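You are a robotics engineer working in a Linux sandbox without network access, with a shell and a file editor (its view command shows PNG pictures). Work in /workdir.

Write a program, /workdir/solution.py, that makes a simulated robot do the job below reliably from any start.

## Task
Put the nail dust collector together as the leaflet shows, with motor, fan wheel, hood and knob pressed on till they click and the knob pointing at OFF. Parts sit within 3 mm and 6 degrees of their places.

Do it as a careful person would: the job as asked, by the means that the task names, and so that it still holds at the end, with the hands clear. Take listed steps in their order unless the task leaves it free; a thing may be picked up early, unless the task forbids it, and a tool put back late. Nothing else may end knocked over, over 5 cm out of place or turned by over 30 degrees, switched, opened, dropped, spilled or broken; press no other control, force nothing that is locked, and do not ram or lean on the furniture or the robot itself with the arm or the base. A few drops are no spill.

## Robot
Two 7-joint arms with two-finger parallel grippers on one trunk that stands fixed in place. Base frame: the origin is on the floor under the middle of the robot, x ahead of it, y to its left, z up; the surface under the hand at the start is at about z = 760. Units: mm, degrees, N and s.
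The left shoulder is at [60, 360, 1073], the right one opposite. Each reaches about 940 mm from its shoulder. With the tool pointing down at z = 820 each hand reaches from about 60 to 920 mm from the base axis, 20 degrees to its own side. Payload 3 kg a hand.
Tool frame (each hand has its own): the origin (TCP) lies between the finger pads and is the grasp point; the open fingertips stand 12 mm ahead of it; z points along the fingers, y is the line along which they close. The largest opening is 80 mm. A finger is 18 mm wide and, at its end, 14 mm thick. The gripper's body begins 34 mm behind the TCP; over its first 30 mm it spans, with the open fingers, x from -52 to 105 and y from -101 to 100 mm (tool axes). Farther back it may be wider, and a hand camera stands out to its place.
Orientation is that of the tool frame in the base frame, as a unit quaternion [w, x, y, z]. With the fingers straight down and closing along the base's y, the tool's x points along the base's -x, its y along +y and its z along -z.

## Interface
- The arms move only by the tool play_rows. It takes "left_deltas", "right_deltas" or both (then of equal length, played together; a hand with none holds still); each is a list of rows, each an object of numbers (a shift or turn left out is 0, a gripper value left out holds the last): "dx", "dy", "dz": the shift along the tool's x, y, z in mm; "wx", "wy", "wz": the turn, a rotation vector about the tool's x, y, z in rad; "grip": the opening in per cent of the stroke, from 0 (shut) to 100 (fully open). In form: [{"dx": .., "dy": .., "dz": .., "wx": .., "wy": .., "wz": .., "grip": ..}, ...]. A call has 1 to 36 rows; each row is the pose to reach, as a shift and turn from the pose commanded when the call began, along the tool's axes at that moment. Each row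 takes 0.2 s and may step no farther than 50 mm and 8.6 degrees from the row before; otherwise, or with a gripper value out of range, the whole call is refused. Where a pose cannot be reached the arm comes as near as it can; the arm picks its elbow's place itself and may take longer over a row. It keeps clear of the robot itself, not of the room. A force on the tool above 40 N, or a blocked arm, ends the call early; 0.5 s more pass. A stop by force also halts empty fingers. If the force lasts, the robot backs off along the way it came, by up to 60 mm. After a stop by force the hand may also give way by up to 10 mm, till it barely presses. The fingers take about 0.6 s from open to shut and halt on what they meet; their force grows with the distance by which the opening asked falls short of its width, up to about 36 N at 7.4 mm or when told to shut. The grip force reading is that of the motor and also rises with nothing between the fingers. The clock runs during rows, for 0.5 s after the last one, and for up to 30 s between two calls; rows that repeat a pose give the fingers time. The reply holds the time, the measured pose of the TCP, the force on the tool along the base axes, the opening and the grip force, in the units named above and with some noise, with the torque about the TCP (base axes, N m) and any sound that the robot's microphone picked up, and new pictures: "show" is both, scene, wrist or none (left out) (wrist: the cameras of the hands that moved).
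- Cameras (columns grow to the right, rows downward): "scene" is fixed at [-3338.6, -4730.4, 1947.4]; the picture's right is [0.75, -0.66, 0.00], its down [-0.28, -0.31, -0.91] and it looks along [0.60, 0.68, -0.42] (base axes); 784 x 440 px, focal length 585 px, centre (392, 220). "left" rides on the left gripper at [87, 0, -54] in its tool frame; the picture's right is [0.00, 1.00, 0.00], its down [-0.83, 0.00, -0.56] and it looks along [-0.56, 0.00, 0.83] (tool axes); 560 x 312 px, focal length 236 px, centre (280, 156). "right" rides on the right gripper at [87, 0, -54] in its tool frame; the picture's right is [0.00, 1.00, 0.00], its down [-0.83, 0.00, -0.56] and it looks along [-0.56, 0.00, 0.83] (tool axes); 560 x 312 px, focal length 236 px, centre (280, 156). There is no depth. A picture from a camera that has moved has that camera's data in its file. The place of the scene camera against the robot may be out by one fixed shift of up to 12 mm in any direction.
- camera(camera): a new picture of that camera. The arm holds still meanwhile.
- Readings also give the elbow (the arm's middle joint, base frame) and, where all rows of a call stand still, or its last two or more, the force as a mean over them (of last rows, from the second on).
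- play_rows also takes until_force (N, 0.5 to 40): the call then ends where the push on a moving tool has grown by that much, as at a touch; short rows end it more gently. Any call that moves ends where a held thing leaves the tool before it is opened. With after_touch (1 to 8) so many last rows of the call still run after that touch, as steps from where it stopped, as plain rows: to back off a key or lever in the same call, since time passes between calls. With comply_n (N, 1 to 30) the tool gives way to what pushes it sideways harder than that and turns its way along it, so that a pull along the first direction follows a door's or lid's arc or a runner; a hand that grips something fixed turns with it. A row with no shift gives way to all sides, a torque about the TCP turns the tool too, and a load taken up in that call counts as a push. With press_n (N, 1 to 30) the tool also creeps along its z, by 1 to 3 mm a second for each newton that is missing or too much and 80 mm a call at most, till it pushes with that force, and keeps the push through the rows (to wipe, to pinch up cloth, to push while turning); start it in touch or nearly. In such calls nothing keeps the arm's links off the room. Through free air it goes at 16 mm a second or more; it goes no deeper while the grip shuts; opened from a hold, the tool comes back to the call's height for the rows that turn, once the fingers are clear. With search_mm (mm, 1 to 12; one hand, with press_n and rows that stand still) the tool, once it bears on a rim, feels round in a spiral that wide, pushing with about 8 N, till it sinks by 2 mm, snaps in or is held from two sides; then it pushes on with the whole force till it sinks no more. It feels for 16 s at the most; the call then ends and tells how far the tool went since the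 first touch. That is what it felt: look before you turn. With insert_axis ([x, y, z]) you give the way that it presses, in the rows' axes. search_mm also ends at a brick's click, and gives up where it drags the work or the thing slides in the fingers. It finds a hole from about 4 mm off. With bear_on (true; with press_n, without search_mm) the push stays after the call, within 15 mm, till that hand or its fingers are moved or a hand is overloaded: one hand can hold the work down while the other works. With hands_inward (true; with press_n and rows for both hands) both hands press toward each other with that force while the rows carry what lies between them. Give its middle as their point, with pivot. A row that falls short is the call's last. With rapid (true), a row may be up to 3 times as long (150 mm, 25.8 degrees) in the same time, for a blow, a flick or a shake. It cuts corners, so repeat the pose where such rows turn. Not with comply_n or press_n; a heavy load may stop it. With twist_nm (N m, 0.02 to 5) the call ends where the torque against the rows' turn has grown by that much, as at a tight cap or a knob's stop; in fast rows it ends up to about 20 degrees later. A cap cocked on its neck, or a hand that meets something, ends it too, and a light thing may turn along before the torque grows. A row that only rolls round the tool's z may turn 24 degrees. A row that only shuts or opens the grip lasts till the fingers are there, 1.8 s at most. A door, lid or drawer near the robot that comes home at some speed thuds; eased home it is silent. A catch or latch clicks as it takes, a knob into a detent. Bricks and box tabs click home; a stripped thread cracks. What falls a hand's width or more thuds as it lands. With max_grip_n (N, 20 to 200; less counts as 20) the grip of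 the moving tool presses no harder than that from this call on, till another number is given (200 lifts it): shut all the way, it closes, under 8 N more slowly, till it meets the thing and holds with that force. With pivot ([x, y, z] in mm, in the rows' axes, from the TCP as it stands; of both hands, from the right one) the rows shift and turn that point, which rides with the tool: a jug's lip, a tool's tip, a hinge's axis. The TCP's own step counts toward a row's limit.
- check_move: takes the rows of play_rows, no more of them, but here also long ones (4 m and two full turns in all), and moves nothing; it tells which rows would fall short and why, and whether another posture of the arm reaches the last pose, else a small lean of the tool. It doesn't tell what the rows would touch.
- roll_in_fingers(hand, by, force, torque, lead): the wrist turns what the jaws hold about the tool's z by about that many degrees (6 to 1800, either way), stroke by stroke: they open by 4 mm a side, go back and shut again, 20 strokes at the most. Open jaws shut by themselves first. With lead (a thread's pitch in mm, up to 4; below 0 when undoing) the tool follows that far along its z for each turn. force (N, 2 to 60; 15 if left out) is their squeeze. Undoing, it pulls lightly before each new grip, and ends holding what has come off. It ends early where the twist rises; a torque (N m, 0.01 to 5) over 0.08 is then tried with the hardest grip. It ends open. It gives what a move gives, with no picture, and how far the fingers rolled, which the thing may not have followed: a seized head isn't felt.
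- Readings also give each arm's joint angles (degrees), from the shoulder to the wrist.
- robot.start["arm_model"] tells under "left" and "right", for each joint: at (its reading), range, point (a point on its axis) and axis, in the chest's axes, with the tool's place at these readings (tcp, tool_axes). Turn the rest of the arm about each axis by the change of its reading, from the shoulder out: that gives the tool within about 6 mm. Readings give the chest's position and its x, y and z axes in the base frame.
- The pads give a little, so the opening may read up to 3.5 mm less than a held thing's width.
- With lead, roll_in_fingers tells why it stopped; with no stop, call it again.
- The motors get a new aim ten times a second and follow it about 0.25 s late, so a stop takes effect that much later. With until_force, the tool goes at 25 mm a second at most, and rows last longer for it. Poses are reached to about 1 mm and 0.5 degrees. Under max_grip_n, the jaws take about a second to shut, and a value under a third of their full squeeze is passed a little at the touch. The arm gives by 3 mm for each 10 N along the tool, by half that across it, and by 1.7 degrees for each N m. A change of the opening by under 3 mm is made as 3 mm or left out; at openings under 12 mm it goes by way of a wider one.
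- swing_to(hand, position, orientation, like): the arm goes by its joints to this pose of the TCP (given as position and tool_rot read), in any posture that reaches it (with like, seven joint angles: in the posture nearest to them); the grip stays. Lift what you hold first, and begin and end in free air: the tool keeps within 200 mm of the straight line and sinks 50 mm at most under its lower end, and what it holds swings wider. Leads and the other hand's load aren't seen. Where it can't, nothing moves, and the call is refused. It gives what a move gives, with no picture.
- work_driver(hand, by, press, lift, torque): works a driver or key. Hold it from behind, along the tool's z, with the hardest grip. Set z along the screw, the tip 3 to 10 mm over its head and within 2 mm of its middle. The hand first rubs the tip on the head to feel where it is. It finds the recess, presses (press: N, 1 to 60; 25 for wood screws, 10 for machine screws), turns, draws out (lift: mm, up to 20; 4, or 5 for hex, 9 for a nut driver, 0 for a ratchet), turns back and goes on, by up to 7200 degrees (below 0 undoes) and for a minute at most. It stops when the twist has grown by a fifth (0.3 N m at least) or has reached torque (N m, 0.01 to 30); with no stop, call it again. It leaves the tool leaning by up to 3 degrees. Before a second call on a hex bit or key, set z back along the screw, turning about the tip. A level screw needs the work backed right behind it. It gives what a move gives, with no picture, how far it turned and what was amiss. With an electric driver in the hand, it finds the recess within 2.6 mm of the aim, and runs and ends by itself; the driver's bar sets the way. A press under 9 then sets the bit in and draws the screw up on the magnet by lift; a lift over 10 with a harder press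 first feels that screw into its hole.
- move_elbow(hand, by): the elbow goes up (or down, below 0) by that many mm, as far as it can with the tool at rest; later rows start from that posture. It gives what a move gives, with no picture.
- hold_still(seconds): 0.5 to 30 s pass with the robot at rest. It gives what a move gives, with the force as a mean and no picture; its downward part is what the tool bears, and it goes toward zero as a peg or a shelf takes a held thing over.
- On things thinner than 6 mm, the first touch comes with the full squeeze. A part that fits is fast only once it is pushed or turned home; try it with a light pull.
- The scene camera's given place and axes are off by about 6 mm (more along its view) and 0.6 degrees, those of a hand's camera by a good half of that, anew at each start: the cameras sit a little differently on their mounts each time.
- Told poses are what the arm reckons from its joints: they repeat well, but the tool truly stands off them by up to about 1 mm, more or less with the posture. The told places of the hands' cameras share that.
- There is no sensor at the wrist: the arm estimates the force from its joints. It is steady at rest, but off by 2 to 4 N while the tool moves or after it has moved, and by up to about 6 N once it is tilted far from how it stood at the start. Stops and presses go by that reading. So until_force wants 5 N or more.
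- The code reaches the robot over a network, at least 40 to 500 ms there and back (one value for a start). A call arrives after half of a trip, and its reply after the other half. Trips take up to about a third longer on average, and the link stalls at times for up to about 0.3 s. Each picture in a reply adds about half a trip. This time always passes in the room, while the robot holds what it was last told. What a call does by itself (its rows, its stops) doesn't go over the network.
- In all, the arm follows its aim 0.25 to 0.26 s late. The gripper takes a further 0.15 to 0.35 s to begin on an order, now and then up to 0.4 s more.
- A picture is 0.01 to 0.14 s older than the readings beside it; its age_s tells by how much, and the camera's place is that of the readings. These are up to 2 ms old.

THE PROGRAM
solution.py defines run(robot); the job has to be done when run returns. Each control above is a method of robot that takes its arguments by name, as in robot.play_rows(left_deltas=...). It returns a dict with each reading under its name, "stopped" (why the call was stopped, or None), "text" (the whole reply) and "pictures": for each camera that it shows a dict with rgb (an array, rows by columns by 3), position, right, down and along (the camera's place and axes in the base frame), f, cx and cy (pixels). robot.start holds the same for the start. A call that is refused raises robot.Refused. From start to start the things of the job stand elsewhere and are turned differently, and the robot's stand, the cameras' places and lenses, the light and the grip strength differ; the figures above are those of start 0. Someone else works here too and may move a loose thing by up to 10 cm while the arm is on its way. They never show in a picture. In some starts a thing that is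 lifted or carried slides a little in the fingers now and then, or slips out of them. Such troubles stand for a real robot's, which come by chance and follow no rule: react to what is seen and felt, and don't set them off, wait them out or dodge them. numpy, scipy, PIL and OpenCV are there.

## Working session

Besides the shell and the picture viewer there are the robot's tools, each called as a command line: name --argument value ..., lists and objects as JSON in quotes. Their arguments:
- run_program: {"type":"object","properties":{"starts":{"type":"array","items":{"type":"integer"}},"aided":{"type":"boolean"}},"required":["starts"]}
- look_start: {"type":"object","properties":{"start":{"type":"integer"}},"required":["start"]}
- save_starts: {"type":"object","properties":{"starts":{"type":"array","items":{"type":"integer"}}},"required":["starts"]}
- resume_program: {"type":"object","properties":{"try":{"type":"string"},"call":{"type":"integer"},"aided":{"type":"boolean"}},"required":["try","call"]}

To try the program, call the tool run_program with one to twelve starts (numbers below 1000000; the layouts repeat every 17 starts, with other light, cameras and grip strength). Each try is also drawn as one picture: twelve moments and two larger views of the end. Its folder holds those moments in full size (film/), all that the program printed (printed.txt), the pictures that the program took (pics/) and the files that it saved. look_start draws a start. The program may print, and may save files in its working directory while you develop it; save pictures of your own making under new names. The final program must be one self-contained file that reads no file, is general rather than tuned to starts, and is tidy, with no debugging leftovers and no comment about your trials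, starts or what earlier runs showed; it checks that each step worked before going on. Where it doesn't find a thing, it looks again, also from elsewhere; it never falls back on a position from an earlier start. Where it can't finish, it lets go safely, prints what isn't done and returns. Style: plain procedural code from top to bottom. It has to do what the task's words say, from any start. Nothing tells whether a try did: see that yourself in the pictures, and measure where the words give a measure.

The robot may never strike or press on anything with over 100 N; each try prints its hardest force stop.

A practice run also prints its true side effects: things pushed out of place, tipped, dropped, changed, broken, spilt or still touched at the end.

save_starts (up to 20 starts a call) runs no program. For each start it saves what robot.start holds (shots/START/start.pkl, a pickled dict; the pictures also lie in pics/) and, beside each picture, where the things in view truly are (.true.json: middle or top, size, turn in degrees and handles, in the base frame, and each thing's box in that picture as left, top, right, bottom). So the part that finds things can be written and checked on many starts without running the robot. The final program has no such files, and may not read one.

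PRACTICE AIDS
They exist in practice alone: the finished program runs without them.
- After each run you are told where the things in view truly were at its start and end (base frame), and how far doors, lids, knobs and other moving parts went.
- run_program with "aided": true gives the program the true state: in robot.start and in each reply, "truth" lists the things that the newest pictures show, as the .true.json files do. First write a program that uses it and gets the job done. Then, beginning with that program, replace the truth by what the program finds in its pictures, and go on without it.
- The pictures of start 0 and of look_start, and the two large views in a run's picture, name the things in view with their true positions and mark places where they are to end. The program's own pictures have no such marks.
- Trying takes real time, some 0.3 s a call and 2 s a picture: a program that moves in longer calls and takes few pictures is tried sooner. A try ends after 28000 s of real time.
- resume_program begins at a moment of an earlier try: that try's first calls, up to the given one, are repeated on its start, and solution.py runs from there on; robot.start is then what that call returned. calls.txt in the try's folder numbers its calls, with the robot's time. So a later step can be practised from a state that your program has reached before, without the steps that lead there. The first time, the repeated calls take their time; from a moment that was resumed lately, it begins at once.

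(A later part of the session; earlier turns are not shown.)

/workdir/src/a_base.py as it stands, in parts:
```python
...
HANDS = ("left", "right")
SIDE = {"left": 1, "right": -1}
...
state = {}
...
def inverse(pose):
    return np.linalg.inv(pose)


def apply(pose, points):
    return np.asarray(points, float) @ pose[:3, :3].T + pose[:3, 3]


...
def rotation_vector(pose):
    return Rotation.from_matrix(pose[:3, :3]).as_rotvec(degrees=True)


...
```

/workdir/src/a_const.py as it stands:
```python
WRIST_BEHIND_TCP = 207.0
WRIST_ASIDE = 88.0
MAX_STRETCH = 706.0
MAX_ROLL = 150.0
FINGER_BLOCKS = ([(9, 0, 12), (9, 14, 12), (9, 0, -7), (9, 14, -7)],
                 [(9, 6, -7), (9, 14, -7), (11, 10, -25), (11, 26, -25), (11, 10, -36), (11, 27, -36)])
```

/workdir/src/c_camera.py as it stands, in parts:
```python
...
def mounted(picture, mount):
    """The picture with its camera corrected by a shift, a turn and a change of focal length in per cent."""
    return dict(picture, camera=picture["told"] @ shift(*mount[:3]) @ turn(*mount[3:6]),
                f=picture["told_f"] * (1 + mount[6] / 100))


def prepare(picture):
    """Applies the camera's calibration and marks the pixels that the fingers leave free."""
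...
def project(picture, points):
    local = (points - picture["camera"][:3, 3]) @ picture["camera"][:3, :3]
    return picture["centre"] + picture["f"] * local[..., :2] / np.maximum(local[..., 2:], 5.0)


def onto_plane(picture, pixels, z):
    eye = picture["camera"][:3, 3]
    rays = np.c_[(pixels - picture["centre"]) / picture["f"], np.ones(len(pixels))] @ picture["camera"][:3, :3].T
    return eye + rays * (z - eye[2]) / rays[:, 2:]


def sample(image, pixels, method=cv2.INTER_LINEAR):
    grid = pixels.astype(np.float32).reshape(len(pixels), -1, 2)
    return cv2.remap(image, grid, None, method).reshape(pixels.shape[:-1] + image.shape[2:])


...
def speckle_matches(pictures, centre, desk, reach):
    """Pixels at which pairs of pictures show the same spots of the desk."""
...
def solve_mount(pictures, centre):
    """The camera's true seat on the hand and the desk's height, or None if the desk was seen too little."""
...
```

run_program --starts '[6]' --aided true

```text
start 6: the program ran to its end; ended at 41 s after 57 calls; force stops 0; side effects: none; picture: runs/007_start6/film.png
truly, at the start (base frame, mm): dust collector housing middle [668.0, 15.0, 801.0], turned -93.0 degrees; fan guard middle [714.0, 369.0, 784.0], turned 92.0 degrees; filter cassette middle [534.0, -345.0, 780.0], turned -96.0 degrees; filter cassette middle [634.0, -351.0, 780.0], turned -9.0 degrees; fan motor middle [626.0, 191.0, 786.0], turned 13.0 degrees; fan wheel middle [708.0, 201.0, 780.0], turned -95.0 degrees; grille hood middle [689.0, -215.0, 787.0], turned -86.0 degrees; speed knob middle [626.0, 249.0, 778.0], turned 90.0 degrees; teal parts board middle [675.0, 282.0, 770.0], turned -95.0 degrees; blue parts board middle [606.0, -257.0,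 766.0], turned -99.0 degrees; practice nail middle [847.0, 144.0, 774.0], turned -99.0 degrees; practice nail middle [857.0, 229.0, 774.0], turned -93.0 degrees; gel brush middle [768.0, -93.0, 768.0], turned -99.0 degrees; cotton pad middle [779.0, -379.0, 767.0], its own corners [[746.0, -352.0, 766.0], [751.0, -402.0, 766.0], [812.0, -405.0, 766.0], [807.0, -355.0, 766.0]], 100% lying open; gel brush middle [802.0, -97.0, 768.0], turned -96.0 degrees; cotton pad middle [787.0, -310.0, 767.0], its own corners [[759.0, -279.0, 766.0], [755.0, -328.0, 766.0], [814.0, -342.0, 766.0], [819.0, -292.0, 766.0]], 100% lying open
truly, at the end (base frame, mm): dust collector housing middle [668.0, 15.0, 801.0], turned -93.0 degrees; fan guard middle [714.0, 369.0, 784.0], turned 92.0 degrees; filter cassette middle [534.0, -345.0, 780.0], turned -96.0 degrees; filter cassette middle [634.0, -351.0, 780.0], turned -9.0 degrees; fan motor middle [626.0, 191.0, 786.0], turned 13.0 degrees; fan wheel middle [708.0, 201.0, 780.0], turned -95.0 degrees; grille hood middle [689.0, -215.0, 787.0], turned -86.0 degrees; speed knob middle [626.0, 249.0, 778.0], turned 90.0 degrees; instrument tray middle [767.0, -526.0, 778.0], turned -97.0 degrees; cotton pad middle [779.0, -379.0, 767.0], its own corners [[746.0, -352.0, 766.0], [751.0, -402.0, 766.0], [812.0, -405.0, 766.0], [807.0, -355.0, 766.0]], 100% lying open; blue parts board middle [606.0, -257.0, 766.0], turned -99.0 degrees; cotton pad middle [787.0, -310.0, 767.0], its own corners [[759.0, -279.0, 766.0], [755.0, -328.0, 766.0], [814.0, -342.0, 766.0], [819.0, -292.0, 766.0]], 100% lying open; teal parts board middle [675.0, 282.0, 770.0], turned -95.0 degrees; acetone pump middle [905.0, -382.0, 858.0], slid to -0.0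 (shut 0.0, open 8.0); acetone dispenser middle [905.0, -382.0, 803.0], turned -97.0 degrees; practice nail middle [847.0, 144.0, 774.0], turned -99.0 degrees
truly, parts that move: acetone pump slides from 0 (shut) to 8 (open) mm: -0 at the start, -0 to -0 on the way, -0 at the end
```

```bash
cd /workdir; cat > dev/off.py <<'E'
import glob,pickle,json,sys,time,os
for _f in sorted(glob.glob('/workdir/src/*.py')): exec(compile(open(_f).read(),_f,'exec'))
np.set_printoptions(suppress=True,precision=2,linewidth=200)
def reset(desk=760.):
    state.clear(); state.update(desk=desk,mount={},balance={},held={},poses={},shoulder={h:np.array([60,360.*SIDE[h],1073]) for h in HANDS})
def load(f):
    p=pickle.load(open(f,'rb')); p['rgb']=p['rgb'].astype(np.float32); return prepare(p)
reset()
E
cat > dev/t5.py <<'E'
exec(open('/workdir/dev/off.py').read())
d=sorted(glob.glob('runs/*_start6'))[-1]
ps=[load(f) for f in sorted(glob.glob(d+'/m*.pkl'))]; cmd=np.cumsum(json.load(open(d+'/cmd.json')),0)*[-1,1,-1]
for i,p in enumerate(ps):
    m=speckle_matches([ps[1],p],[600,-560],763.,4)[0]
    X=onto_plane(ps[1],m[2],763.)
    s=least_squares(lambda x:(project(mounted(p,np.r_[x,0]),X)-m[3]).ravel(),np.zeros(6),loss='soft_l1',f_scale=.1)
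    cam=mounted(p,np.r_[s.x,0])['camera']; rel=inverse(ps[1]['told'])@ps[1]['tool']; o=ps[1]['tool'][:3,3]+cmd[i]
    print(i,cmd[i],'tcp',p['tool'][:3,3]-o,'toldcam',(p['told']@rel)[:3,3]-o,'image',(cam@rel)[:3,3]-o,'rot',rotation_vector(p['tool']@inverse(ps[1]['tool'])),rotation_vector(p['told']@inverse(ps[1]['told'])),len(X))
E
python3 dev/t5.py
```

```text
0 [-0.  0. -0.] tcp [0. 0. 0.] toldcam [ 0. -0.  0.] image [-0.01  0.    0.03] rot [ 0.  0. -0.] [ 0. -0. -0.] 73
1 [-0.  0. -0.] tcp [0. 0. 0.] toldcam [ 0. -0.  0.] image [-0.01 -0.01  0.01] rot [ 0.  0. -0.] [ 0. -0. -0.] 72
2 [-0.3  0.  -0. ] tcp [0.3 0.  0. ] toldcam [ 0.3 -0.   0. ] image [ 0.29 -0.01 -0.01] rot [ 0.  0. -0.] [ 0. -0. -0.] 70
3 [-0.6  0.  -0. ] tcp [0.6 0.  0. ] toldcam [ 0.6 -0.   0. ] image [ 0.57 -0.01 -0.01] rot [ 0.  0. -0.] [ 0. -0. -0.] 73
4 [-0.9  0.  -0. ] tcp [0.9 0.  0. ] toldcam [ 0.9  0.  -0. ] image [0.89 0.   0.  ] rot [ 0.  0. -0.] [0. 0. 0.] 72
5 [-0.6  0.  -0. ] tcp [0.6 0.  0. ] toldcam [ 0.6 -0.   0. ] image [0.58 0.   0.  ] rot [ 0.  0. -0.] [ 0. -0. -0.] 72
6 [-0.3  0.  -0. ] tcp [0.3 0.  0. ] toldcam [ 0.3 -0.   0. ] image [0.29 0.   0.  ] rot [ 0.  0. -0.] [ 0. -0. -0.] 72
7 [-0.3  0.5 -0. ] tcp [ 0.3 -0.5  0. ] toldcam [ 0.3 -0.5  0. ] image [ 0.29 -0.51  0.01] rot [ 0.  0. -0.] [ 0. -0. -0.] 72
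8 [-0.3  1.  -0. ] tcp [ 1.  -0.3  0.1] toldcam [ 0.88 -0.21  0.17] image [ 1.1  -0.42 -0.03] rot [ 0.  0. -0.] [-0.01  0.02 -0.  ] 72
9 [-0.3  0.5 -0. ] tcp [1.  0.1 0.2] toldcam [0.98 0.28 0.18] image [1.12 0.07 0.02] rot [ 0.  0. -0.] [-0.01  0.02 -0.01] 72
10 [-0.3  0.5 -1. ] tcp [ 1.2 -0.1  0. ] toldcam [0.9  0.02 0.1 ] image [ 1.1   0.08 -0.01] rot [ 0.  0. -0.] [ 0.02  0.   -0.  ] 72
11 [-0.3  0.5 -4. ] tcp [1.1 0.  0.6] toldcam [1.01 0.23 0.92] image [1.19 0.03 0.66] rot [ 0.  0. -0.] [ 0.02 -0.02  0.  ] 69
12 [-0.3  0.5 -9. ] tcp [1.  0.2 0.3] toldcam [ 0.9  -0.02  0.5 ] image [ 1.2  -0.02  0.35] rot [ 0.  0. -0.] [ 0.    0.   -0.02] 68
13 [ -0.3   0.5 -19. ] tcp [ 1.2 -0.5  0.4] toldcam [ 0.89 -0.27  0.29] image [ 1.14 -0.48  0.55] rot [ 0.  0. -0.] [0.02 0.01 0.01] 82
14 [ -0.3   0.5 -29. ] tcp [ 0.7 -0.2  0.9] toldcam [ 0.7  -0.28  0.91] image [ 0.93 -0.5   1.2 ] rot [ 0.  0. -0.] [ 0.01 -0.    0.01] 75
15 [ -0.3   0.5 -49. ] tcp [ 0.7 -0.5  0.6] toldcam [ 0.69 -0.11  0.79] image [ 1.   -0.6   1.45] rot [ 0.  0. -0.] [ 0.    0.01 -0.01] 58
16 [ -0.3   0.5 -49. ] tcp [ 0.7 -0.4  0.6] toldcam [ 0.69 -0.01  0.89] image [ 0.96 -0.57  1.54] rot [ 0.  0. -0.] [ 0.    0.01 -0.01] 58
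17 [-0.3  0.5 -9. ] tcp [ 0.6 -0.2  0.2] toldcam [0.3  0.08 0.4 ] image [ 0.46 -0.16  0.15] rot [-0.   -0.11  0.  ] [ 0.    0.   -0.01] 67
18 [ -0.3   0.5 -49. ] tcp [ 0.7 -0.2  0.6] toldcam [0.7  0.11 1.  ] image [ 0.99 -0.22  1.57] rot [ 0.  0. -0.] [-0.    0.    0.01] 59
19 [ -0.7   0.9 -51. ] tcp [ 1.1 -0.5  0.5] toldcam [ 1.2  -0.01  0.4 ] image [ 1.26 -0.54  1.25] rot [ 0.  0. -0.] [ 0.   -0.   -0.01] 85
20 [ -0.3   0.5 -53. ] tcp [0.7 0.1 0.2] toldcam [0.49 0.07 0.49] image [ 0.86 -0.17  1.2 ] rot [ 0.  0. -0.] [-0.01  0.01 -0.01] 82
21 [ -0.3   0.5 -55. ] tcp [0.6 0.1 0.3] toldcam [0.4  0.41 0.4 ] image [ 0.87 -0.21  1.27] rot [ 0.  0. -0.] [ 0.01 -0.    0.  ] 80
22 [ -0.3   0.5 -57. ] tcp [0.5 0.  0.4] toldcam [0.5 0.2 0.7] image [ 0.89 -0.21  1.34] rot [ 0.  0. -0.] [ 0.02 -0.   -0.01] 78
23 [ -0.3   0.5 -27. ] tcp [0.7 0.1 0.4] toldcam [0.61 0.11 0.72] image [ 0.83 -0.22  0.9 ] rot [-0.   -0.11  0.  ] [ 0.02 -0.01 -0.01] 75
24 [ -0.3  20.5 -27. ] tcp [ 0.5 -0.1  0.3] toldcam [ 0.12 -0.15  0.54] image [ 0.55 -0.73  0.58] rot [-0.   -0.11  0.  ] [-0.   -0.03 -0.03] 71
25 [ -0.3   0.5 -27. ] tcp [ 0.7 -0.6  0.3] toldcam [ 0.77 -0.08  0.26] image [ 0.99 -0.4   0.64] rot [ 0.  0. -0.] [ 0.03  0.03 -0.  ] 76
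26 [-20.3   0.5 -27. ] tcp [ 0.4 -0.1  0.2] toldcam [0.62 0.03 0.33] image [ 1.08 -0.1   0.48] rot [-0.   -0.11  0.  ] [ 0.02 -0.02  0.  ] 70
27 [ -0.3   0.5 -27. ] tcp [ 0.5 -0.1  0.3] toldcam [ 0.59 -0.17  0.38] image [ 0.82 -0.41  0.68] rot [ 0.  0. -0.] [0.02 0.01 0.01] 75
```

```bash
cd /workdir; cat src/a_base.py src/a_const.py src/b_motion.py src/c_camera.py dev/e4.py > solution.py; cat > dev/t6.py <<'E'
exec(open('/workdir/dev/off.py').read())
for d in sys.argv[1:]:
    TR=json.load(open(d+'/truth.json')); H=np.array(TR['dust collector housing']['centre']); W=np.array(TR['fan wheel']['centre']); out={}
    for h,c in(('left',(H+W)/2),('right',TR['grille hood']['centre'])):
        reset(); ps=[load(f) for f in sorted(glob.glob(d+f'/c{h[0]}?.pkl'))]
        off=np.array([(inverse(p['tool'])@p['told'])[:3,3] for p in ps])
        t=time.time(); r=solve_mount(ps,c)
        if r is None: print(d,h,'FAILED'); continue
        ms=speckle_matches([mounted(p,r[0]) for p in ps],c,r[1],4); out[h]=r
        print(d[-7:],h[0],r[0],round(r[1]-(H[2]-38),2),len(ms),sum(len(m[2]) for m in ms),round(time.time()-t,1),'off',off.mean(0),off.std(0))
    pickle.dump(out,open(d+'/mounts.pk','wb'))
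E
python3 dev/t6.py runs/006_start17
```

```text
start17 l [ 1.46 -0.1   4.59  0.02 -0.16 -0.27  0.03] 0.72 15 924 1.2 off [ 86.93  -0.76 -53.17] [0.13 0.18 0.35]
start17 r [ 0.91  2.09  5.76  0.17 -0.18 -0.3  -0.07] 0.99 15 664 1.2 off [ 86.43   0.09 -54.21] [0.16 0.09 0.13]
```

run_program --starts '[18,19,20,21,22,27,29]' --aided true

```text
start 18: the program ran to its end; ended at 89 s after 53 calls; force stops 0; side effects: none; picture: runs/008_start18/film.png
truly, at the start (base frame, mm): dust collector housing middle [603.0, 246.0, 788.0], turned -64.0 degrees; fan guard middle [554.0, 616.0, 769.0], turned -71.0 degrees; filter cassette middle [696.0, -115.0, 767.0], turned 27.0 degrees; filter cassette middle [771.0, -109.0, 767.0], turned 16.0 degrees; fan motor middle [567.0, 394.0, 773.0], turned -127.0 degrees; fan wheel middle [646.0, 444.0, 767.0], turned -76.0 degrees; grille hood middle [742.0, 37.0, 774.0], turned 17.0 degrees; speed knob middle [577.0, 519.0, 765.0], turned -167.0 degrees; blue parts board middle [705.0, -36.0, 753.0], turned -74.0 degrees; teal parts board middle [589.0, 510.0, 757.0], turned -76.0 degrees
truly, at the end (base frame, mm): dust collector housing middle [603.0, 246.0, 788.0], turned -64.0 degrees; fan guard middle [554.0, 616.0, 769.0], turned -71.0 degrees; filter cassette middle [696.0, -115.0, 767.0], turned 27.0 degrees; filter cassette middle [771.0, -109.0, 767.0], turned 16.0 degrees; fan motor middle [567.0, 394.0, 773.0], turned -127.0 degrees; fan wheel middle [646.0, 444.0, 767.0], turned -76.0 degrees; grille hood middle [742.0, 37.0, 774.0], turned 17.0 degrees; speed knob middle [577.0, 519.0, 765.0], turned -167.0 degrees; teal parts board middle [589.0, 510.0, 757.0], turned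 -76.0 degrees
truly, parts that move: acetone pump slides from 0 (shut) to 8 (open) mm: -0 at the start, -0 to -0 on the way, -0 at the end
True [ -4.7  -3.    6.1 131.6   0.8  51.7  -0.5]
True [ -2.3 -16.1   5.1 166.2   5.2   7.6  -3.6]
True [ -4.7  12.1   6.6 117.8  -1.7  65.4   1.3]
True [ -0.3   5.6   1.7 131.1   0.3  43.   69.6]
True [ -6.9   5.7   8.5 130.8  -1.4  43.8 -68.6]
True [ -13.1   13.8   14.8  123.6   -5.    43.  -146.9]
True [24.  36.6  8.5 74.8 -5.1 69.1  2.5]
True [ 21.9  17.1   8.  123.3  -6.7  17.7   5.1]
True [25.4 47.1  7.9 62.1 -5.6 85.9  2.4]
True [32.5 43.9 -3.3 71.   2.4 65.4 69.1]
True [ 17.   45.7  19.8  70.6 -15.4  66.4 -62.7]
True [  13.8   57.2   30.4   56.5  -26.3   72.2 -140.4]

start 19: the program ran to its end; ended at 109 s after 53 calls; force stops 0; side effects: none; picture: runs/008_start19/film.png
truly, at the start (base frame, mm): dust collector housing middle [622.0, -164.0, 791.0], turned 161.0 degrees; fan guard middle [727.0, 197.0, 773.0], turned -11.0 degrees; filter cassette middle [477.0, -398.0, 770.0], turned -148.0 degrees; filter cassette middle [627.0, -491.0, 770.0], turned 1.0 degrees; fan motor middle [609.0, -14.0, 772.0], turned 12.0 degrees; fan wheel middle [720.0, 32.0, 769.0], turned -23.0 degrees; grille hood middle [640.0, -339.0, 776.0], turned -24.0 degrees; speed knob middle [617.0, 171.0, 767.0], turned 7.0 degrees; blue parts board middle [553.0, -395.0, 756.0], turned -103.0 degrees; teal parts board middle [672.0, 131.0, 759.0], turned -100.0 degrees; cotton pad middle [728.0, -476.0, 756.0], its own corners [[704.0, -442.0, 755.0], [694.0, -490.0, 755.0], [752.0, -511.0, 756.0], [762.0, -461.0, 756.0]], 100% lying open; cotton pad middle [713.0, -544.0, 756.0], its own corners [[683.0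, -513.0, 755.0], [682.0, -564.0, 755.0], [742.0, -574.0, 755.0], [743.0, -523.0, 755.0]], 100% lying open
truly, at the end (base frame, mm): dust collector housing middle [622.0, -164.0, 791.0], turned 161.0 degrees; fan guard middle [727.0, 197.0, 773.0], turned -11.0 degrees; filter cassette middle [477.0, -398.0, 770.0], turned -148.0 degrees; filter cassette middle [627.0, -491.0, 770.0], turned 1.0 degrees; fan motor middle [609.0, -14.0, 772.0], turned 12.0 degrees; fan wheel middle [720.0, 32.0, 769.0], turned -23.0 degrees; grille hood middle [640.0, -339.0, 776.0], turned -24.0 degrees; speed knob middle [617.0, 171.0, 767.0], turned 7.0 degrees; blue parts board middle [553.0, -395.0, 756.0], turned -103.0 degrees
truly, parts that move: acetone pump slides from 0 (shut) to 8 (open) mm: -0 at the start, -0 to -0 on the way, -0 at the end
True [37.4 27.1 -3.2 89.9  1.8 63.3 -1. ]
True [ 38.2  10.7  -3.1 132.8   0.8  14.3  -0.7]
True [35.9 46.3 -2.  63.2  1.7 85.7 -0.8]
True [ 45.6  35.  -13.3  87.1   8.5  58.8  65.4]
True [ 26.5  34.9  10.3  86.9  -6.5  58.9 -66.6]
True [  20.2   46.    21.3   73.5  -17.1   63.3 -141.8]
True [ -5.7  -0.6   7.6 128.7   0.5  51.7  -0.2]
True [ -2.9 -13.7   6.3 163.3   6.2   8.3  -4.6]
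True [ -5.3  14.3   7.8 114.6  -2.1  66.    1.3]
True [  0.4   8.    1.7 127.8  -0.6  44.2  70.8]
True [ -9.    8.2  11.1 127.6  -2.   44.5 -68.7]
True [ -15.8   16.7   18.4  119.8   -7.5   44.8 -144.7]

start 20: the program ran to its end; ended at 85 s after 53 calls; force stops 0; side effects: none; picture: runs/008_start20/film.png
truly, at the start (base frame, mm): dust collector housing middle [665.0, 269.0, 798.0], turned -169.0 degrees; fan guard middle [580.0, 587.0, 778.0], turned 85.0 degrees; filter cassette middle [714.0, -141.0, 777.0], turned -16.0 degrees; filter cassette middle [822.0, -109.0, 777.0], turned 13.0 degrees; fan motor middle [597.0, 374.0, 783.0], turned 29.0 degrees; fan wheel middle [684.0, 427.0, 776.0], turned -75.0 degrees; grille hood middle [811.0, 102.0, 781.0], turned -63.0 degrees; speed knob middle [570.0, 457.0, 774.0], turned 15.0 degrees; blue parts board middle [760.0, -34.0, 763.0], turned -77.0 degrees; teal parts board middle [625.0, 492.0, 766.0], turned -75.0 degrees
truly, at the end (base frame, mm): dust collector housing middle [665.0, 269.0, 798.0], turned -169.0 degrees; fan guard middle [580.0, 587.0, 778.0], turned 85.0 degrees; filter cassette middle [714.0, -141.0, 777.0], turned -16.0 degrees; filter cassette middle [822.0, -109.0, 777.0], turned 13.0 degrees; fan motor middle [597.0, 374.0, 783.0], turned 29.0 degrees; fan wheel middle [684.0, 427.0, 776.0], turned -75.0 degrees; grille hood middle [811.0, 102.0, 781.0], turned -63.0 degrees; speed knob middle [570.0, 457.0, 774.0], turned 15.0 degrees; teal parts board middle [625.0, 492.0, 766.0], turned -75.0 degrees
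True [  0.4   5.2   0.8 121.5  -0.2  53.8   0.2]
True [ 1.000e-01 -7.900e+00  1.100e+00  1.572e+02  2.000e-01  8.600e+00
 -1.000e-01]
True [  0.3  19.8   0.9 106.4  -0.2  68.8   0.2]
True [  7.8  13.2  -6.8 120.6   2.1  46.3  68.4]
True [ -6.4  13.2   7.6 120.5  -2.2  46.6 -68.6]
True [ -15.1   21.8   17.3  112.    -8.8   47.4 -144.3]
True [30.  45.1  2.5 60.1 -1.9 74.9  0.9]
True [ 31.1  30.5   0.5 101.3  -0.6  26.1   0.2]
True [31.1 47.6  0.8 60.7 -0.5 86.7  0. ]
True [37.1 50.5 -9.6 60.   8.  70.1 67. ]
True [ 24.   50.8  13.   60.  -10.7  70.4 -65.8]
True [  17.1   53.6   24.9   61.1  -21.6   69.3 -141.2]

start 21: the program ran to its end; ended at 86 s after 53 calls; force stops 0; side effects: none; picture: runs/008_start21/film.png
truly, at the start (base frame, mm): dust collector housing middle [668.0, -307.0, 795.0], turned -121.0 degrees; fan guard middle [836.0, -40.0, 777.0], turned -121.0 degrees; filter cassette middle [407.0, -573.0, 774.0], turned -113.0 degrees; filter cassette middle [531.0, -670.0, 774.0], turned 74.0 degrees; fan motor middle [697.0, -109.0, 780.0], turned 163.0 degrees; fan wheel middle [796.0, -165.0, 773.0], turned -18.0 degrees; grille hood middle [514.0, -482.0, 780.0], turned -7.0 degrees; speed knob middle [740.0, -24.0, 771.0], turned 170.0 degrees; blue parts board middle [510.0, -559.0, 760.0], turned -125.0 degrees; teal parts board middle [780.0, -78.0, 763.0], turned -121.0 degrees; cotton pad middle [645.0, -672.0, 760.0], its own corners [[633.0, -631.0, 759.0], [609.0, -675.0, 759.0], [657.0, -712.0, 760.0], [681.0, -668.0, 760.0]], 100% lying open; cotton pad middle [610.0, -731.0, 760.0], its own corners [[591.0, -693.0, 759.0], [574.0, -741.0, 759.0], [629.0, -769.0, 759.0], [645.0, -721.0, 759.0]], 100% lying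 open
truly, at the end (base frame, mm): dust collector housing middle [668.0, -307.0, 795.0], turned -121.0 degrees; fan guard middle [836.0, -40.0, 777.0], turned -121.0 degrees; filter cassette middle [407.0, -573.0, 774.0], turned -113.0 degrees; filter cassette middle [531.0, -670.0, 774.0], turned 74.0 degrees; fan motor middle [697.0, -109.0, 780.0], turned 163.0 degrees; fan wheel middle [796.0, -165.0, 773.0], turned -18.0 degrees; grille hood middle [514.0, -482.0, 780.0], turned -7.0 degrees; speed knob middle [740.0, -24.0, 771.0], turned 170.0 degrees; blue parts board middle [510.0, -559.0, 760.0], turned -125.0 degrees
True [42.6 44.4 -2.  61.   1.7 74.9 -0.6]
True [43.1 33.3 -1.7 96.6  1.9 28.1 -1. ]
True [42.3 46.4 -1.4 63.   1.3 85.5 -0.4]
True [ 48.7  49.6 -11.7  61.9   9.3  69.4  66. ]
True [ 35.8  49.4   9.4  62.   -7.7  69.2 -66.8]
True [  29.5   54.9   21.8   57.7  -18.9   70.3 -142.5]
True [-25.3 -19.3  10.3 148.7   4.3  50.6  -3.7]
False [-61.5 -64.7  66.  173.7  80.1  52.3 -48.4]
True [-104.7  -46.4   83.9  134.    43.4   76.9  -34.8]
True [-98.7 -63.   80.2 143.1  65.7  74.   24.4]
True [ -91.8  -37.5   77.7  145.5   47.    54.6 -103.8]
True [-103.6  -14.8   89.8  141.7   23.2   40.6 -166.7]

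start 22: the program ran to its end; ended at 97 s after 53 calls; force stops 0; side effects: none; picture: runs/008_start22/film.png
truly, at the start (base frame, mm): dust collector housing middle [756.0, -81.0, 791.0], turned -102.0 degrees; fan guard middle [799.0, 287.0, 767.0], turned 70.0 degrees; filter cassette middle [605.0, -428.0, 770.0], turned -99.0 degrees; filter cassette middle [702.0, -454.0, 770.0], turned -16.0 degrees; fan motor middle [747.0, 95.0, 776.0], turned -104.0 degrees; fan wheel middle [844.0, 108.0, 770.0], turned 127.0 degrees; grille hood middle [695.0, -287.0, 777.0], turned 113.0 degrees; speed knob middle [763.0, 168.0, 768.0], turned -14.0 degrees; blue parts board middle [685.0, -358.0, 756.0], turned -106.0 degrees; teal parts board middle [828.0, 172.0, 760.0], turned -104.0 degrees
truly, at the end (base frame, mm): dust collector housing middle [756.0, -81.0, 791.0], turned -102.0 degrees; fan guard middle [799.0, 287.0, 767.0], turned 70.0 degrees; filter cassette middle [605.0, -428.0, 770.0], turned -99.0 degrees; filter cassette middle [702.0, -454.0, 770.0], turned -16.0 degrees; fan motor middle [747.0, 95.0, 776.0], turned -104.0 degrees; fan wheel middle [844.0, 108.0, 770.0], turned 127.0 degrees; grille hood middle [695.0, -287.0, 777.0], turned 113.0 degrees; speed knob middle [763.0, 168.0, 768.0], turned -14.0 degrees
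True [22.  43.4  4.8 63.1 -3.7 73.4  1.6]
True [ 19.7  21.    5.3 116.8  -3.8  20.7   2.9]
True [22.3 49.   5.  58.4 -3.6 87.3  1.7]
True [28.3 52.4 -5.7 56.3  4.6 71.6 68.3]
True [ 16.4  52.6  15.7  57.3 -13.3  71.7 -65.2]
True [  10.    55.8   27.1   57.7  -23.2   71.2 -141.1]
True [ -3.2   9.2   9.9 116.3  -1.9  54.7   1.4]
True [ -3.   -4.1  10.1 152.9   3.6   8.6  -2.8]
True [-1.7 24.5  9.4 99.6 -3.6 71.6  2.5]
True [  6.4  16.8   0.2 114.9  -0.2  48.5  70.3]
True [ -9.7  17.3  17.  115.4  -7.1  47.9 -65.6]
True [ -20.2   27.9   29.5  105.7  -16.9   51.1 -139. ]

start 27: the program ran to its end; ended at 84 s after 53 calls; force stops 0; side effects: none; picture: runs/008_start27/film.png
truly, at the start (base frame, mm): dust collector housing middle [431.0, 449.0, 800.0], turned -42.0 degrees; fan guard middle [306.0, 801.0, 777.0], turned 122.0 degrees; filter cassette middle [684.0, 184.0, 779.0], turned 40.0 degrees; filter cassette middle [750.0, 239.0, 779.0], turned 40.0 degrees; fan motor middle [310.0, 573.0, 785.0], turned -47.0 degrees; fan wheel middle [371.0, 654.0, 778.0], turned -47.0 degrees; grille hood middle [594.0, 302.0, 785.0], turned -160.0 degrees; teal parts board middle [288.0, 684.0, 768.0], turned -47.0 degrees; gel brush middle [644.0, 517.0, 766.0], turned -49.0 degrees; gel brush middle [669.0, 540.0, 766.0], turned -45.0 degrees; practice nail middle [513.0, 730.0, 773.0], turned -49.0 degrees; blue parts board middle [661.0, 279.0, 765.0], turned -50.0 degrees
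truly, at the end (base frame, mm): dust collector housing middle [431.0, 449.0, 800.0], turned -42.0 degrees; fan guard middle [306.0, 801.0, 777.0], turned 122.0 degrees; filter cassette middle [684.0, 184.0, 779.0], turned 40.0 degrees; filter cassette middle [750.0, 239.0, 779.0], turned 40.0 degrees; fan motor middle [310.0, 573.0, 785.0], turned -47.0 degrees; fan wheel middle [371.0, 654.0, 778.0], turned -47.0 degrees; speed knob middle [257.0, 626.0, 776.0], turned 43.0 degrees; teal parts board middle [288.0, 684.0, 768.0], turned -47.0 degrees
True [ -4.7 -38.3 -25.6 161.  -18.7  55.8  14.8]
False [ 16.3 -75.1 -56.2 173.7 -62.7  70.2  42.2]
True [ 45.4 -53.2 -72.8 147.9 -45.8  79.1  38.9]
True [ 28.  -43.5 -62.4 159.4 -47.9  55.6 105. ]
True [ 40.2 -66.9 -72.5 156.9 -65.   75.2 -23.3]
True [  50.8  -74.6  -80.   149.6  -73.4   81.8 -100.3]
True [52.6 44.8 -2.5 60.7  1.6 74.6 -0.6]
True [ 52.8  25.7  -1.7 109.2   2.2  23.   -1.6]
True [52.  47.3 -1.6 61.4  1.  86.1 -0.7]
True [ 58.   50.1 -11.6  61.    9.4  69.7  66.3]
True [ 45.2  50.3  10.1  60.5  -8.2  70.2 -66.6]
True [  38.9   52.4   20.4   61.8  -17.4   68.4 -143. ]

start 29: the program ran to its end; ended at 95 s after 53 calls; force stops 0; side effects: none; picture: runs/008_start29/film.png
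truly, at the start (base frame, mm): dust collector housing middle [749.0, -113.0, 804.0], turned -6.0 degrees; fan guard middle [879.0, 222.0, 784.0], turned -11.0 degrees; filter cassette middle [610.0, -480.0, 783.0], turned 27.0 degrees; filter cassette middle [738.0, -505.0, 783.0], turned -162.0 degrees; fan motor middle [742.0, 44.0, 789.0], turned 69.0 degrees; fan wheel middle [832.0, 32.0, 783.0], turned -106.0 degrees; grille hood middle [703.0, -319.0, 790.0], turned -52.0 degrees; speed knob middle [750.0, 116.0, 780.0], turned -16.0 degrees; blue parts board middle [696.0, -394.0, 769.0], turned -104.0 degrees; cotton pad middle [846.0, -489.0, 770.0], its own corners [[823.0, -454.0, 769.0], [812.0, -502.0, 769.0], [869.0, -524.0, 769.0], [880.0, -475.0, 769.0]], 100% lying open; cotton pad middle [829.0, -556.0, 770.0], its own corners [[800.0, -525.0, 769.0], [798.0, -576.0, 769.0], [858.0, -587.0, 769.0], [860.0, -536.0, 769.0]], 100% lying open; gel brush middle [857.0, -271.0, 771.0], turned -107.0 degrees; teal parts board middle [815.0, 118.0, 773.0], turned -106.0 degrees
truly, at the end (base frame, mm): dust collector housing middle [749.0, -113.0, 804.0], turned -6.0 degrees; fan guard middle [879.0, 222.0, 784.0], turned -11.0 degrees; filter cassette middle [610.0, -480.0, 783.0], turned 27.0 degrees; filter cassette middle [738.0, -505.0, 783.0], turned -162.0 degrees; fan motor middle [742.0, 44.0, 789.0], turned 69.0 degrees; fan wheel middle [832.0, 32.0, 783.0], turned -106.0 degrees; grille hood middle [703.0, -319.0, 790.0], turned -52.0 degrees; speed knob middle [750.0, 116.0, 780.0], turned -16.0 degrees
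True [27.6 44.8  1.9 60.4 -1.2 74.7  0.6]
True [ 2.880e+01  2.330e+01 -2.000e-01  1.133e+02 -1.000e-01  2.130e+01
 -3.000e-01]
True [28.6 48.2  0.2 59.7  0.  87.2  0.1]
True [ 34.8  50.8 -10.4  59.5   8.2  70.1  66.9]
True [ 21.7  51.1  12.2  59.4 -10.2  70.4 -65.8]
True [  14.6   53.9   24.4   60.3  -20.8   69.8 -141.8]
True [ -1.3   9.8   5.1 115.3  -0.9  55.1   0.9]
True [ -1.1  -3.3   5.  152.    2.5   9.   -2.2]
True [-0.4 25.   4.8 98.4 -2.1 71.8  1.3]
True [  7.9  17.6  -4.5 113.9   1.8  48.8  69. ]
True [ -8.5  17.9  12.9 114.   -5.7  48.7 -66. ]
True [ -20.    28.    26.1  104.6  -15.    50.8 -140.9]
```

save_starts --starts '[23,24,25,26,28,30,31,32,33,34,35,36,37,38,39,40,41,42,43,44]'

```text
shots/23: start.pkl, pics/000_scene.true.json, pics/000_right.true.json, pics/000_left.true.json
shots/24: start.pkl, pics/000_scene.true.json, pics/000_right.true.json, pics/000_left.true.json
shots/25: start.pkl, pics/000_scene.true.json, pics/000_right.true.json, pics/000_left.true.json
shots/26: start.pkl, pics/000_scene.true.json, pics/000_right.true.json, pics/000_left.true.json
shots/28: start.pkl, pics/000_scene.true.json, pics/000_right.true.json, pics/000_left.true.json
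shots/30: start.pkl, pics/000_scene.true.json, pics/000_right.true.json, pics/000_left.true.json
shots/31: start.pkl, pics/000_scene.true.json, pics/000_right.true.json, pics/000_left.true.json
shots/32: start.pkl, pics/000_scene.true.json, pics/000_right.true.json, pics/000_left.true.json
shots/33: start.pkl, pics/000_scene.true.json, pics/000_right.true.json, pics/000_left.true.json
shots/34: start.pkl, pics/000_scene.true.json, pics/000_right.true.json, pics/000_left.true.json
shots/35: start.pkl, pics/000_scene.true.json, pics/000_right.true.json, pics/000_left.true.json
shots/36: start.pkl, pics/000_scene.true.json, pics/000_right.true.json, pics/000_left.true.json
shots/37: start.pkl, pics/000_scene.true.json, pics/000_right.true.json, pics/000_left.true.json
shots/38: start.pkl, pics/000_scene.true.json, pics/000_right.true.json, pics/000_left.true.json
shots/39: start.pkl, pics/000_scene.true.json, pics/000_right.true.json, pics/000_left.true.json
shots/40: start.pkl, pics/000_scene.true.json, pics/000_right.true.json, pics/000_left.true.json
shots/41: start.pkl, pics/000_scene.true.json, pics/000_right.true.json, pics/000_left.true.json
shots/42: start.pkl, pics/000_scene.true.json, pics/000_right.true.json, pics/000_left.true.json
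shots/43: start.pkl, pics/000_scene.true.json, pics/000_right.true.json, pics/000_left.true.json
shots/44: start.pkl, pics/000_scene.true.json, pics/000_right.true.json, pics/000_left.true.json
```

save_starts --starts '[45,46,47,48,49,50,54,55,61,63,65,71,72,78,80,82,89,95,106,112]'

```text
shots/45: start.pkl, pics/000_scene.true.json, pics/000_right.true.json, pics/000_left.true.json
shots/46: start.pkl, pics/000_scene.true.json, pics/000_right.true.json, pics/000_left.true.json
shots/47: start.pkl, pics/000_scene.true.json, pics/000_right.true.json, pics/000_left.true.json
shots/48: start.pkl, pics/000_scene.true.json, pics/000_right.true.json, pics/000_left.true.json
shots/49: start.pkl, pics/000_scene.true.json, pics/000_right.true.json, pics/000_left.true.json
shots/50: start.pkl, pics/000_scene.true.json, pics/000_right.true.json, pics/000_left.true.json
shots/54: start.pkl, pics/000_scene.true.json, pics/000_right.true.json, pics/000_left.true.json
shots/55: start.pkl, pics/000_scene.true.json, pics/000_right.true.json, pics/000_left.true.json
shots/61: start.pkl, pics/000_scene.true.json, pics/000_right.true.json, pics/000_left.true.json
shots/63: start.pkl, pics/000_scene.true.json, pics/000_right.true.json, pics/000_left.true.json
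shots/65: start.pkl, pics/000_scene.true.json, pics/000_right.true.json, pics/000_left.true.json
shots/71: start.pkl, pics/000_scene.true.json, pics/000_right.true.json, pics/000_left.true.json
shots/72: start.pkl, pics/000_scene.true.json, pics/000_right.true.json, pics/000_left.true.json
shots/78: start.pkl, pics/000_scene.true.json, pics/000_right.true.json, pics/000_left.true.json
shots/80: start.pkl, pics/000_scene.true.json, pics/000_right.true.json, pics/000_left.true.json
shots/82: start.pkl, pics/000_scene.true.json, pics/000_right.true.json, pics/000_left.true.json
shots/89: start.pkl, pics/000_scene.true.json, pics/000_right.true.json, pics/000_left.true.json
shots/95: start.pkl, pics/000_scene.true.json, pics/000_right.true.json, pics/000_left.true.json
shots/106: start.pkl, pics/000_scene.true.json, pics/000_right.true.json, pics/000_left.true.json
shots/112: start.pkl, pics/000_scene.true.json, pics/000_right.true.json, pics/000_left.true.json
```

```bash
cd /workdir; python3 dev/t6.py runs/008_start* | cut -c1-140; python3 - <<'E'
import json,glob,numpy as np,os,pickle
L={}
for d in sorted(glob.glob('shots/*'),key=lambda d:int(d[6:])):
    s=int(d[6:]);T={}
    for f in glob.glob(d+'/pics/*.true.json'):
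        for t in json.load(open(f))['things']: T[t['name']]=t
    h=T.get('dust collector housing'); st=pickle.load(open(d+'/start.pkl','rb'))
    assert st['pictures']['left']['f']==235.8
    L.setdefault(s%17,[]).append((s,int(h['centre'][0]),int(h['centre'][1]),int(h['foot_top_z'][0]),int(h['yaw'])) if h else (s,))
for k in sorted(L): print(k,L[k])
for d in sorted(glob.glob('runs/00[68]*')):
    T=json.load(open(d+'/truth.json')); l=T.get('dust collector leaflet')
    if not l: print(d,None); continue
    a=np.radians(l['yaw']); R=np.array([[np.cos(a),-np.sin(a)],[np.sin(a),np.cos(a)]])
    print(d[-2:],l['centre'],l['size'],l['yaw'],{k[-7:]:(np.round((np.array(T[k]['centre'][:2])-l['centre'][:2])@R).tolist(),(T[k]['yaw']-l['yaw']+180)%360-180) for k in('fan guard','teal parts board','dust collector housing')})
E
```

```text
start18 l [ 2.56  2.47  1.04  0.02 -0.3   0.19 -0.24] -0.79 15 737 1.5 off [ 87.01  -0.79 -53.17] [0.25 0.14 0.16]
start18 r [-1.58 -1.94  0.68 -0.12 -0.04  0.01 -0.02] 0.9 15 741 1.5 off [ 86.53   0.15 -54.19] [0.15 0.19 0.12]
start19 l [-2.18  2.54 -1.88 -0.23  0.   -0.06  0.1 ] -0.5 15 888 1.5 off [ 86.89  -0.76 -53.06] [0.28 0.16 0.32]
start19 r [ 4.67 -1.98  4.42  0.19  0.07 -0.16 -0.15] -0.15 14 540 1.4 off [ 86.42   0.02 -54.13] [0.15 0.18 0.22]
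start20 l [ 1.43  1.61  5.52  0.17 -0.23  0.3  -0.11] -1.4 15 511 1.4 off [ 86.79  -0.94 -53.  ] [0.11 0.16 0.17]
start20 r [3.6  0.68 8.34 0.14 0.4  0.22 0.  ] -0.95 15 682 1.5 off [ 86.56   0.15 -54.2 ] [0.14 0.08 0.15]
start21 l [ 5.59  4.16 -1.07  0.19 -0.37 -0.    0.05] -2.66 15 788 1.5 off [ 87.18  -0.88 -53.  ] [0.17 0.19 0.2 ]
start21 r [ 3.09 -2.34  0.43  0.22 -0.31 -0.07 -0.02] 0.1 15 783 1.4 off [ 86.37   0.13 -54.37] [0.21 0.18 0.2 ]
start22 l [-0.03  4.27  0.27  0.12  0.03  0.05  0.02] 0.23 15 684 1.3 off [ 86.94  -0.81 -53.17] [0.13 0.27 0.26]
start22 r [ 0.32  1.37  2.04  0.13  0.02 -0.21 -0.07] 0.72 15 686 1.3 off [ 86.44   0.15 -54.27] [0.2  0.28 0.15]
start27 l [ 3.11  0.64  5.49  0.36  0.03  0.3  -0.07] -1.21 15 845 1.5 off [ 87.06  -1.01 -53.23] [0.34 0.26 0.16]
start27 r [ 0.84  0.8  -3.9   0.07 -0.12 -0.02 -0.02] -0.02 15 608 1.4 off [ 86.51  -0.08 -54.19] [0.11 0.26 0.1 ]
start29 l [ 1.03  0.92  0.11  0.26  0.07 -0.09 -0.  ] -0.16 15 781 1.4 off [ 86.7   -0.88 -53.06] [0.43 0.2  0.29]
start29 r [ 3.74 -1.87 -3.    0.15 -0.02 -0.14 -0.07] 0.17 15 741 1.5 off [ 86.48   0.09 -54.3 ] [0.19 0.1  0.22]
0 [(0, 699, -30, 760, 13), (34, 699, -30, 754, 13)]
1 [(1, 603, 246, 762, -64), (35, 603, 246, 763, -64)]
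2 [(2, 622, -164, 764, 161), (36, 556, 324, 756, -154)]
3 [(3, 665, 269, 768, -169), (37, 665, 269, 758, -169), (54, 665, 269, 760, -169), (71, 665, 269, 765, -169)]
4 [(4, 690, 256, 752, -76), (38, 668, -307, 759, -121), (55, 669, -307, 769, -121), (72, 669, -307, 755, -121), (89, 668, -307, 766, -121), (106, 669, -307, 768, -121)]
5 [(5, 756, -81, 752, -102), (39, 756, -81, 764, -102)]
6 [(6, 668, 15, 763, -93), (23, 668, 15, 764, -93), (40, 668, 15, 756, -93)]
7 [(7, 664, 124, 764, 170), (24, 664, 124, 763, 170), (41, 664, 124, 761, 170)]
8 [(8, 668, 162, 750, -86), (25, 668, 162, 765, -86), (42, 668, 161, 770, -86)]
9 [(9, 657, 25, 760, -96), (26, 657, 25, 753, -96), (43, 657, 25, 768, -96)]
10 [(10, 431, 449, 752, -42), (44, 431, 448, 755, -42), (61, 431, 448, 763, -42), (78, 431, 448, 754, -42), (95, 431, 449, 750, -42), (112, 431, 448, 768, -42)]
11 [(11, 618, 27, 766, -92), (28, 618, 27, 762, -92), (45, 618, 27, 751, -92)]
12 [(12, 749, -113, 762, -6), (46, 749, -113, 767, -6), (63, 749, -113, 753, -6), (80, 749, -113, 757, -6)]
13 [(13, 782, -14, 762, -94), (30, 782, -14, 766, -94), (47, 782, -14, 766, -94)]
14 [(14, 665, 336, 757, -72), (31, 665, 336, 768, -72), (48, 665, 336, 762, -72), (65, 665, 336, 751, -72), (82, 665, 336, 768, -72)]
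15 [(15, 655, 227, 762, -88), (32, 655, 227, 769, -88), (49, 654, 227, 752, -88)]
16 [(16, 771, 52, 763, 14), (33, 771, 52, 769, 14), (50, 771, 52, 767, 14)]
17 [727.0, 656.0, 891.0] [420.0, 193.0, 265.0] -96.0 {'n guard': ([310.0, 47.0], -78.0), 's board': ([397.0, 20.0], 2.0), 'housing': ([685.0, 44.0], 109.0)}
18 [486.0, 913.0, 883.0] [420.0, 193.0, 265.0] -77.0 {'n guard': ([305.0, -1.0], 6.0), 's board': ([416.0, 10.0], 1.0), 'housing': ([676.0, -36.0], 13.0)}
19 [778.0, 525.0, 885.0] [420.0, 193.0, 265.0] -103.0 {'n guard': ([331.0, 24.0], 92.0), 's board': ([408.0, -15.0], 3.0), 'housing': ([706.0, 3.0], -96.0)}
20 [525.0, 894.0, 892.0] [420.0, 193.0, 265.0] -75.0 {'n guard': ([311.0, -26.0], 160.0), 's board': ([414.0, -7.0], 0.0), 'housing': ([640.0, -27.0], -94.0)}
21 [993.0, 242.0, 889.0] [420.0, 193.0, 265.0] -120.0 {'n guard': ([323.0, 5.0], -1.0), 's board': ([384.0, -24.0], -1.0), 'housing': ([638.0, -7.0], -1.0)}
22 [908.0, 585.0, 886.0] [420.0, 193.0, 265.0] -102.0 {'n guard': ([314.0, -45.0], 172.0), 's board': ([421.0, 8.0], -2.0), 'housing': ([683.0, -10.0], 0.0)}
27 [4.0, 949.0, 894.0] [420.0, 193.0, 265.0] -46.0 {'n guard': ([316.0, 114.0], 168.0), 's board': ([388.0, 20.0], -1.0), 'housing': ([656.0, -40.0], 4.0)}
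29 [908.0, 505.0, 899.0] [420.0, 193.0, 265.0] -105.0 {'n guard': ([281.0, 45.0], 94.0), 's board': ([398.0, 10.0], -1.0), 'housing': ([638.0, 6.0], 99.0)}
```

```bash
cd /workdir; cat > dev/t7.py <<'E'
exec(open('/workdir/dev/off.py').read())
ims=[]
for d in sorted(glob.glob('runs/00[68]*'))[:6]:
    M=pickle.load(open(d+'/mounts.pk','rb')); row=[]
    for h in HANDS:
        reset(); state['mount'][h]=M[h][0]; ps=[load(f) for f in sorted(glob.glob(d+f'/c{h[0]}?.pkl'))]
        im=np.median([p['rgb'] for p in ps],0)
        for s in(1,-1):
            y,z=np.meshgrid(np.arange(30,64,.1),np.arange(-10,16,.1)); X=np.stack([y*0+8.7,y*s,z],-1)
            o=(255*(sample(im,project(ps[0],apply(ps[0]['tool'],X)),cv2.INTER_CUBIC).clip(0,255)/255)**.6).astype(np.uint8)[...,::-1].copy()
            for a in(40,48,54):
                for b in(-5,12): cv2.circle(o,((a-30)*10,(b+10)*10),2,(0,0,255),-1)
            row.append(o)
    ims.append(np.hstack(row))
cv2.imwrite('out/a.png',cv2.resize(np.vstack(ims),None,fx=.7,fy=.7))
E
python3 dev/t7.py
```

```text
(no output)
```

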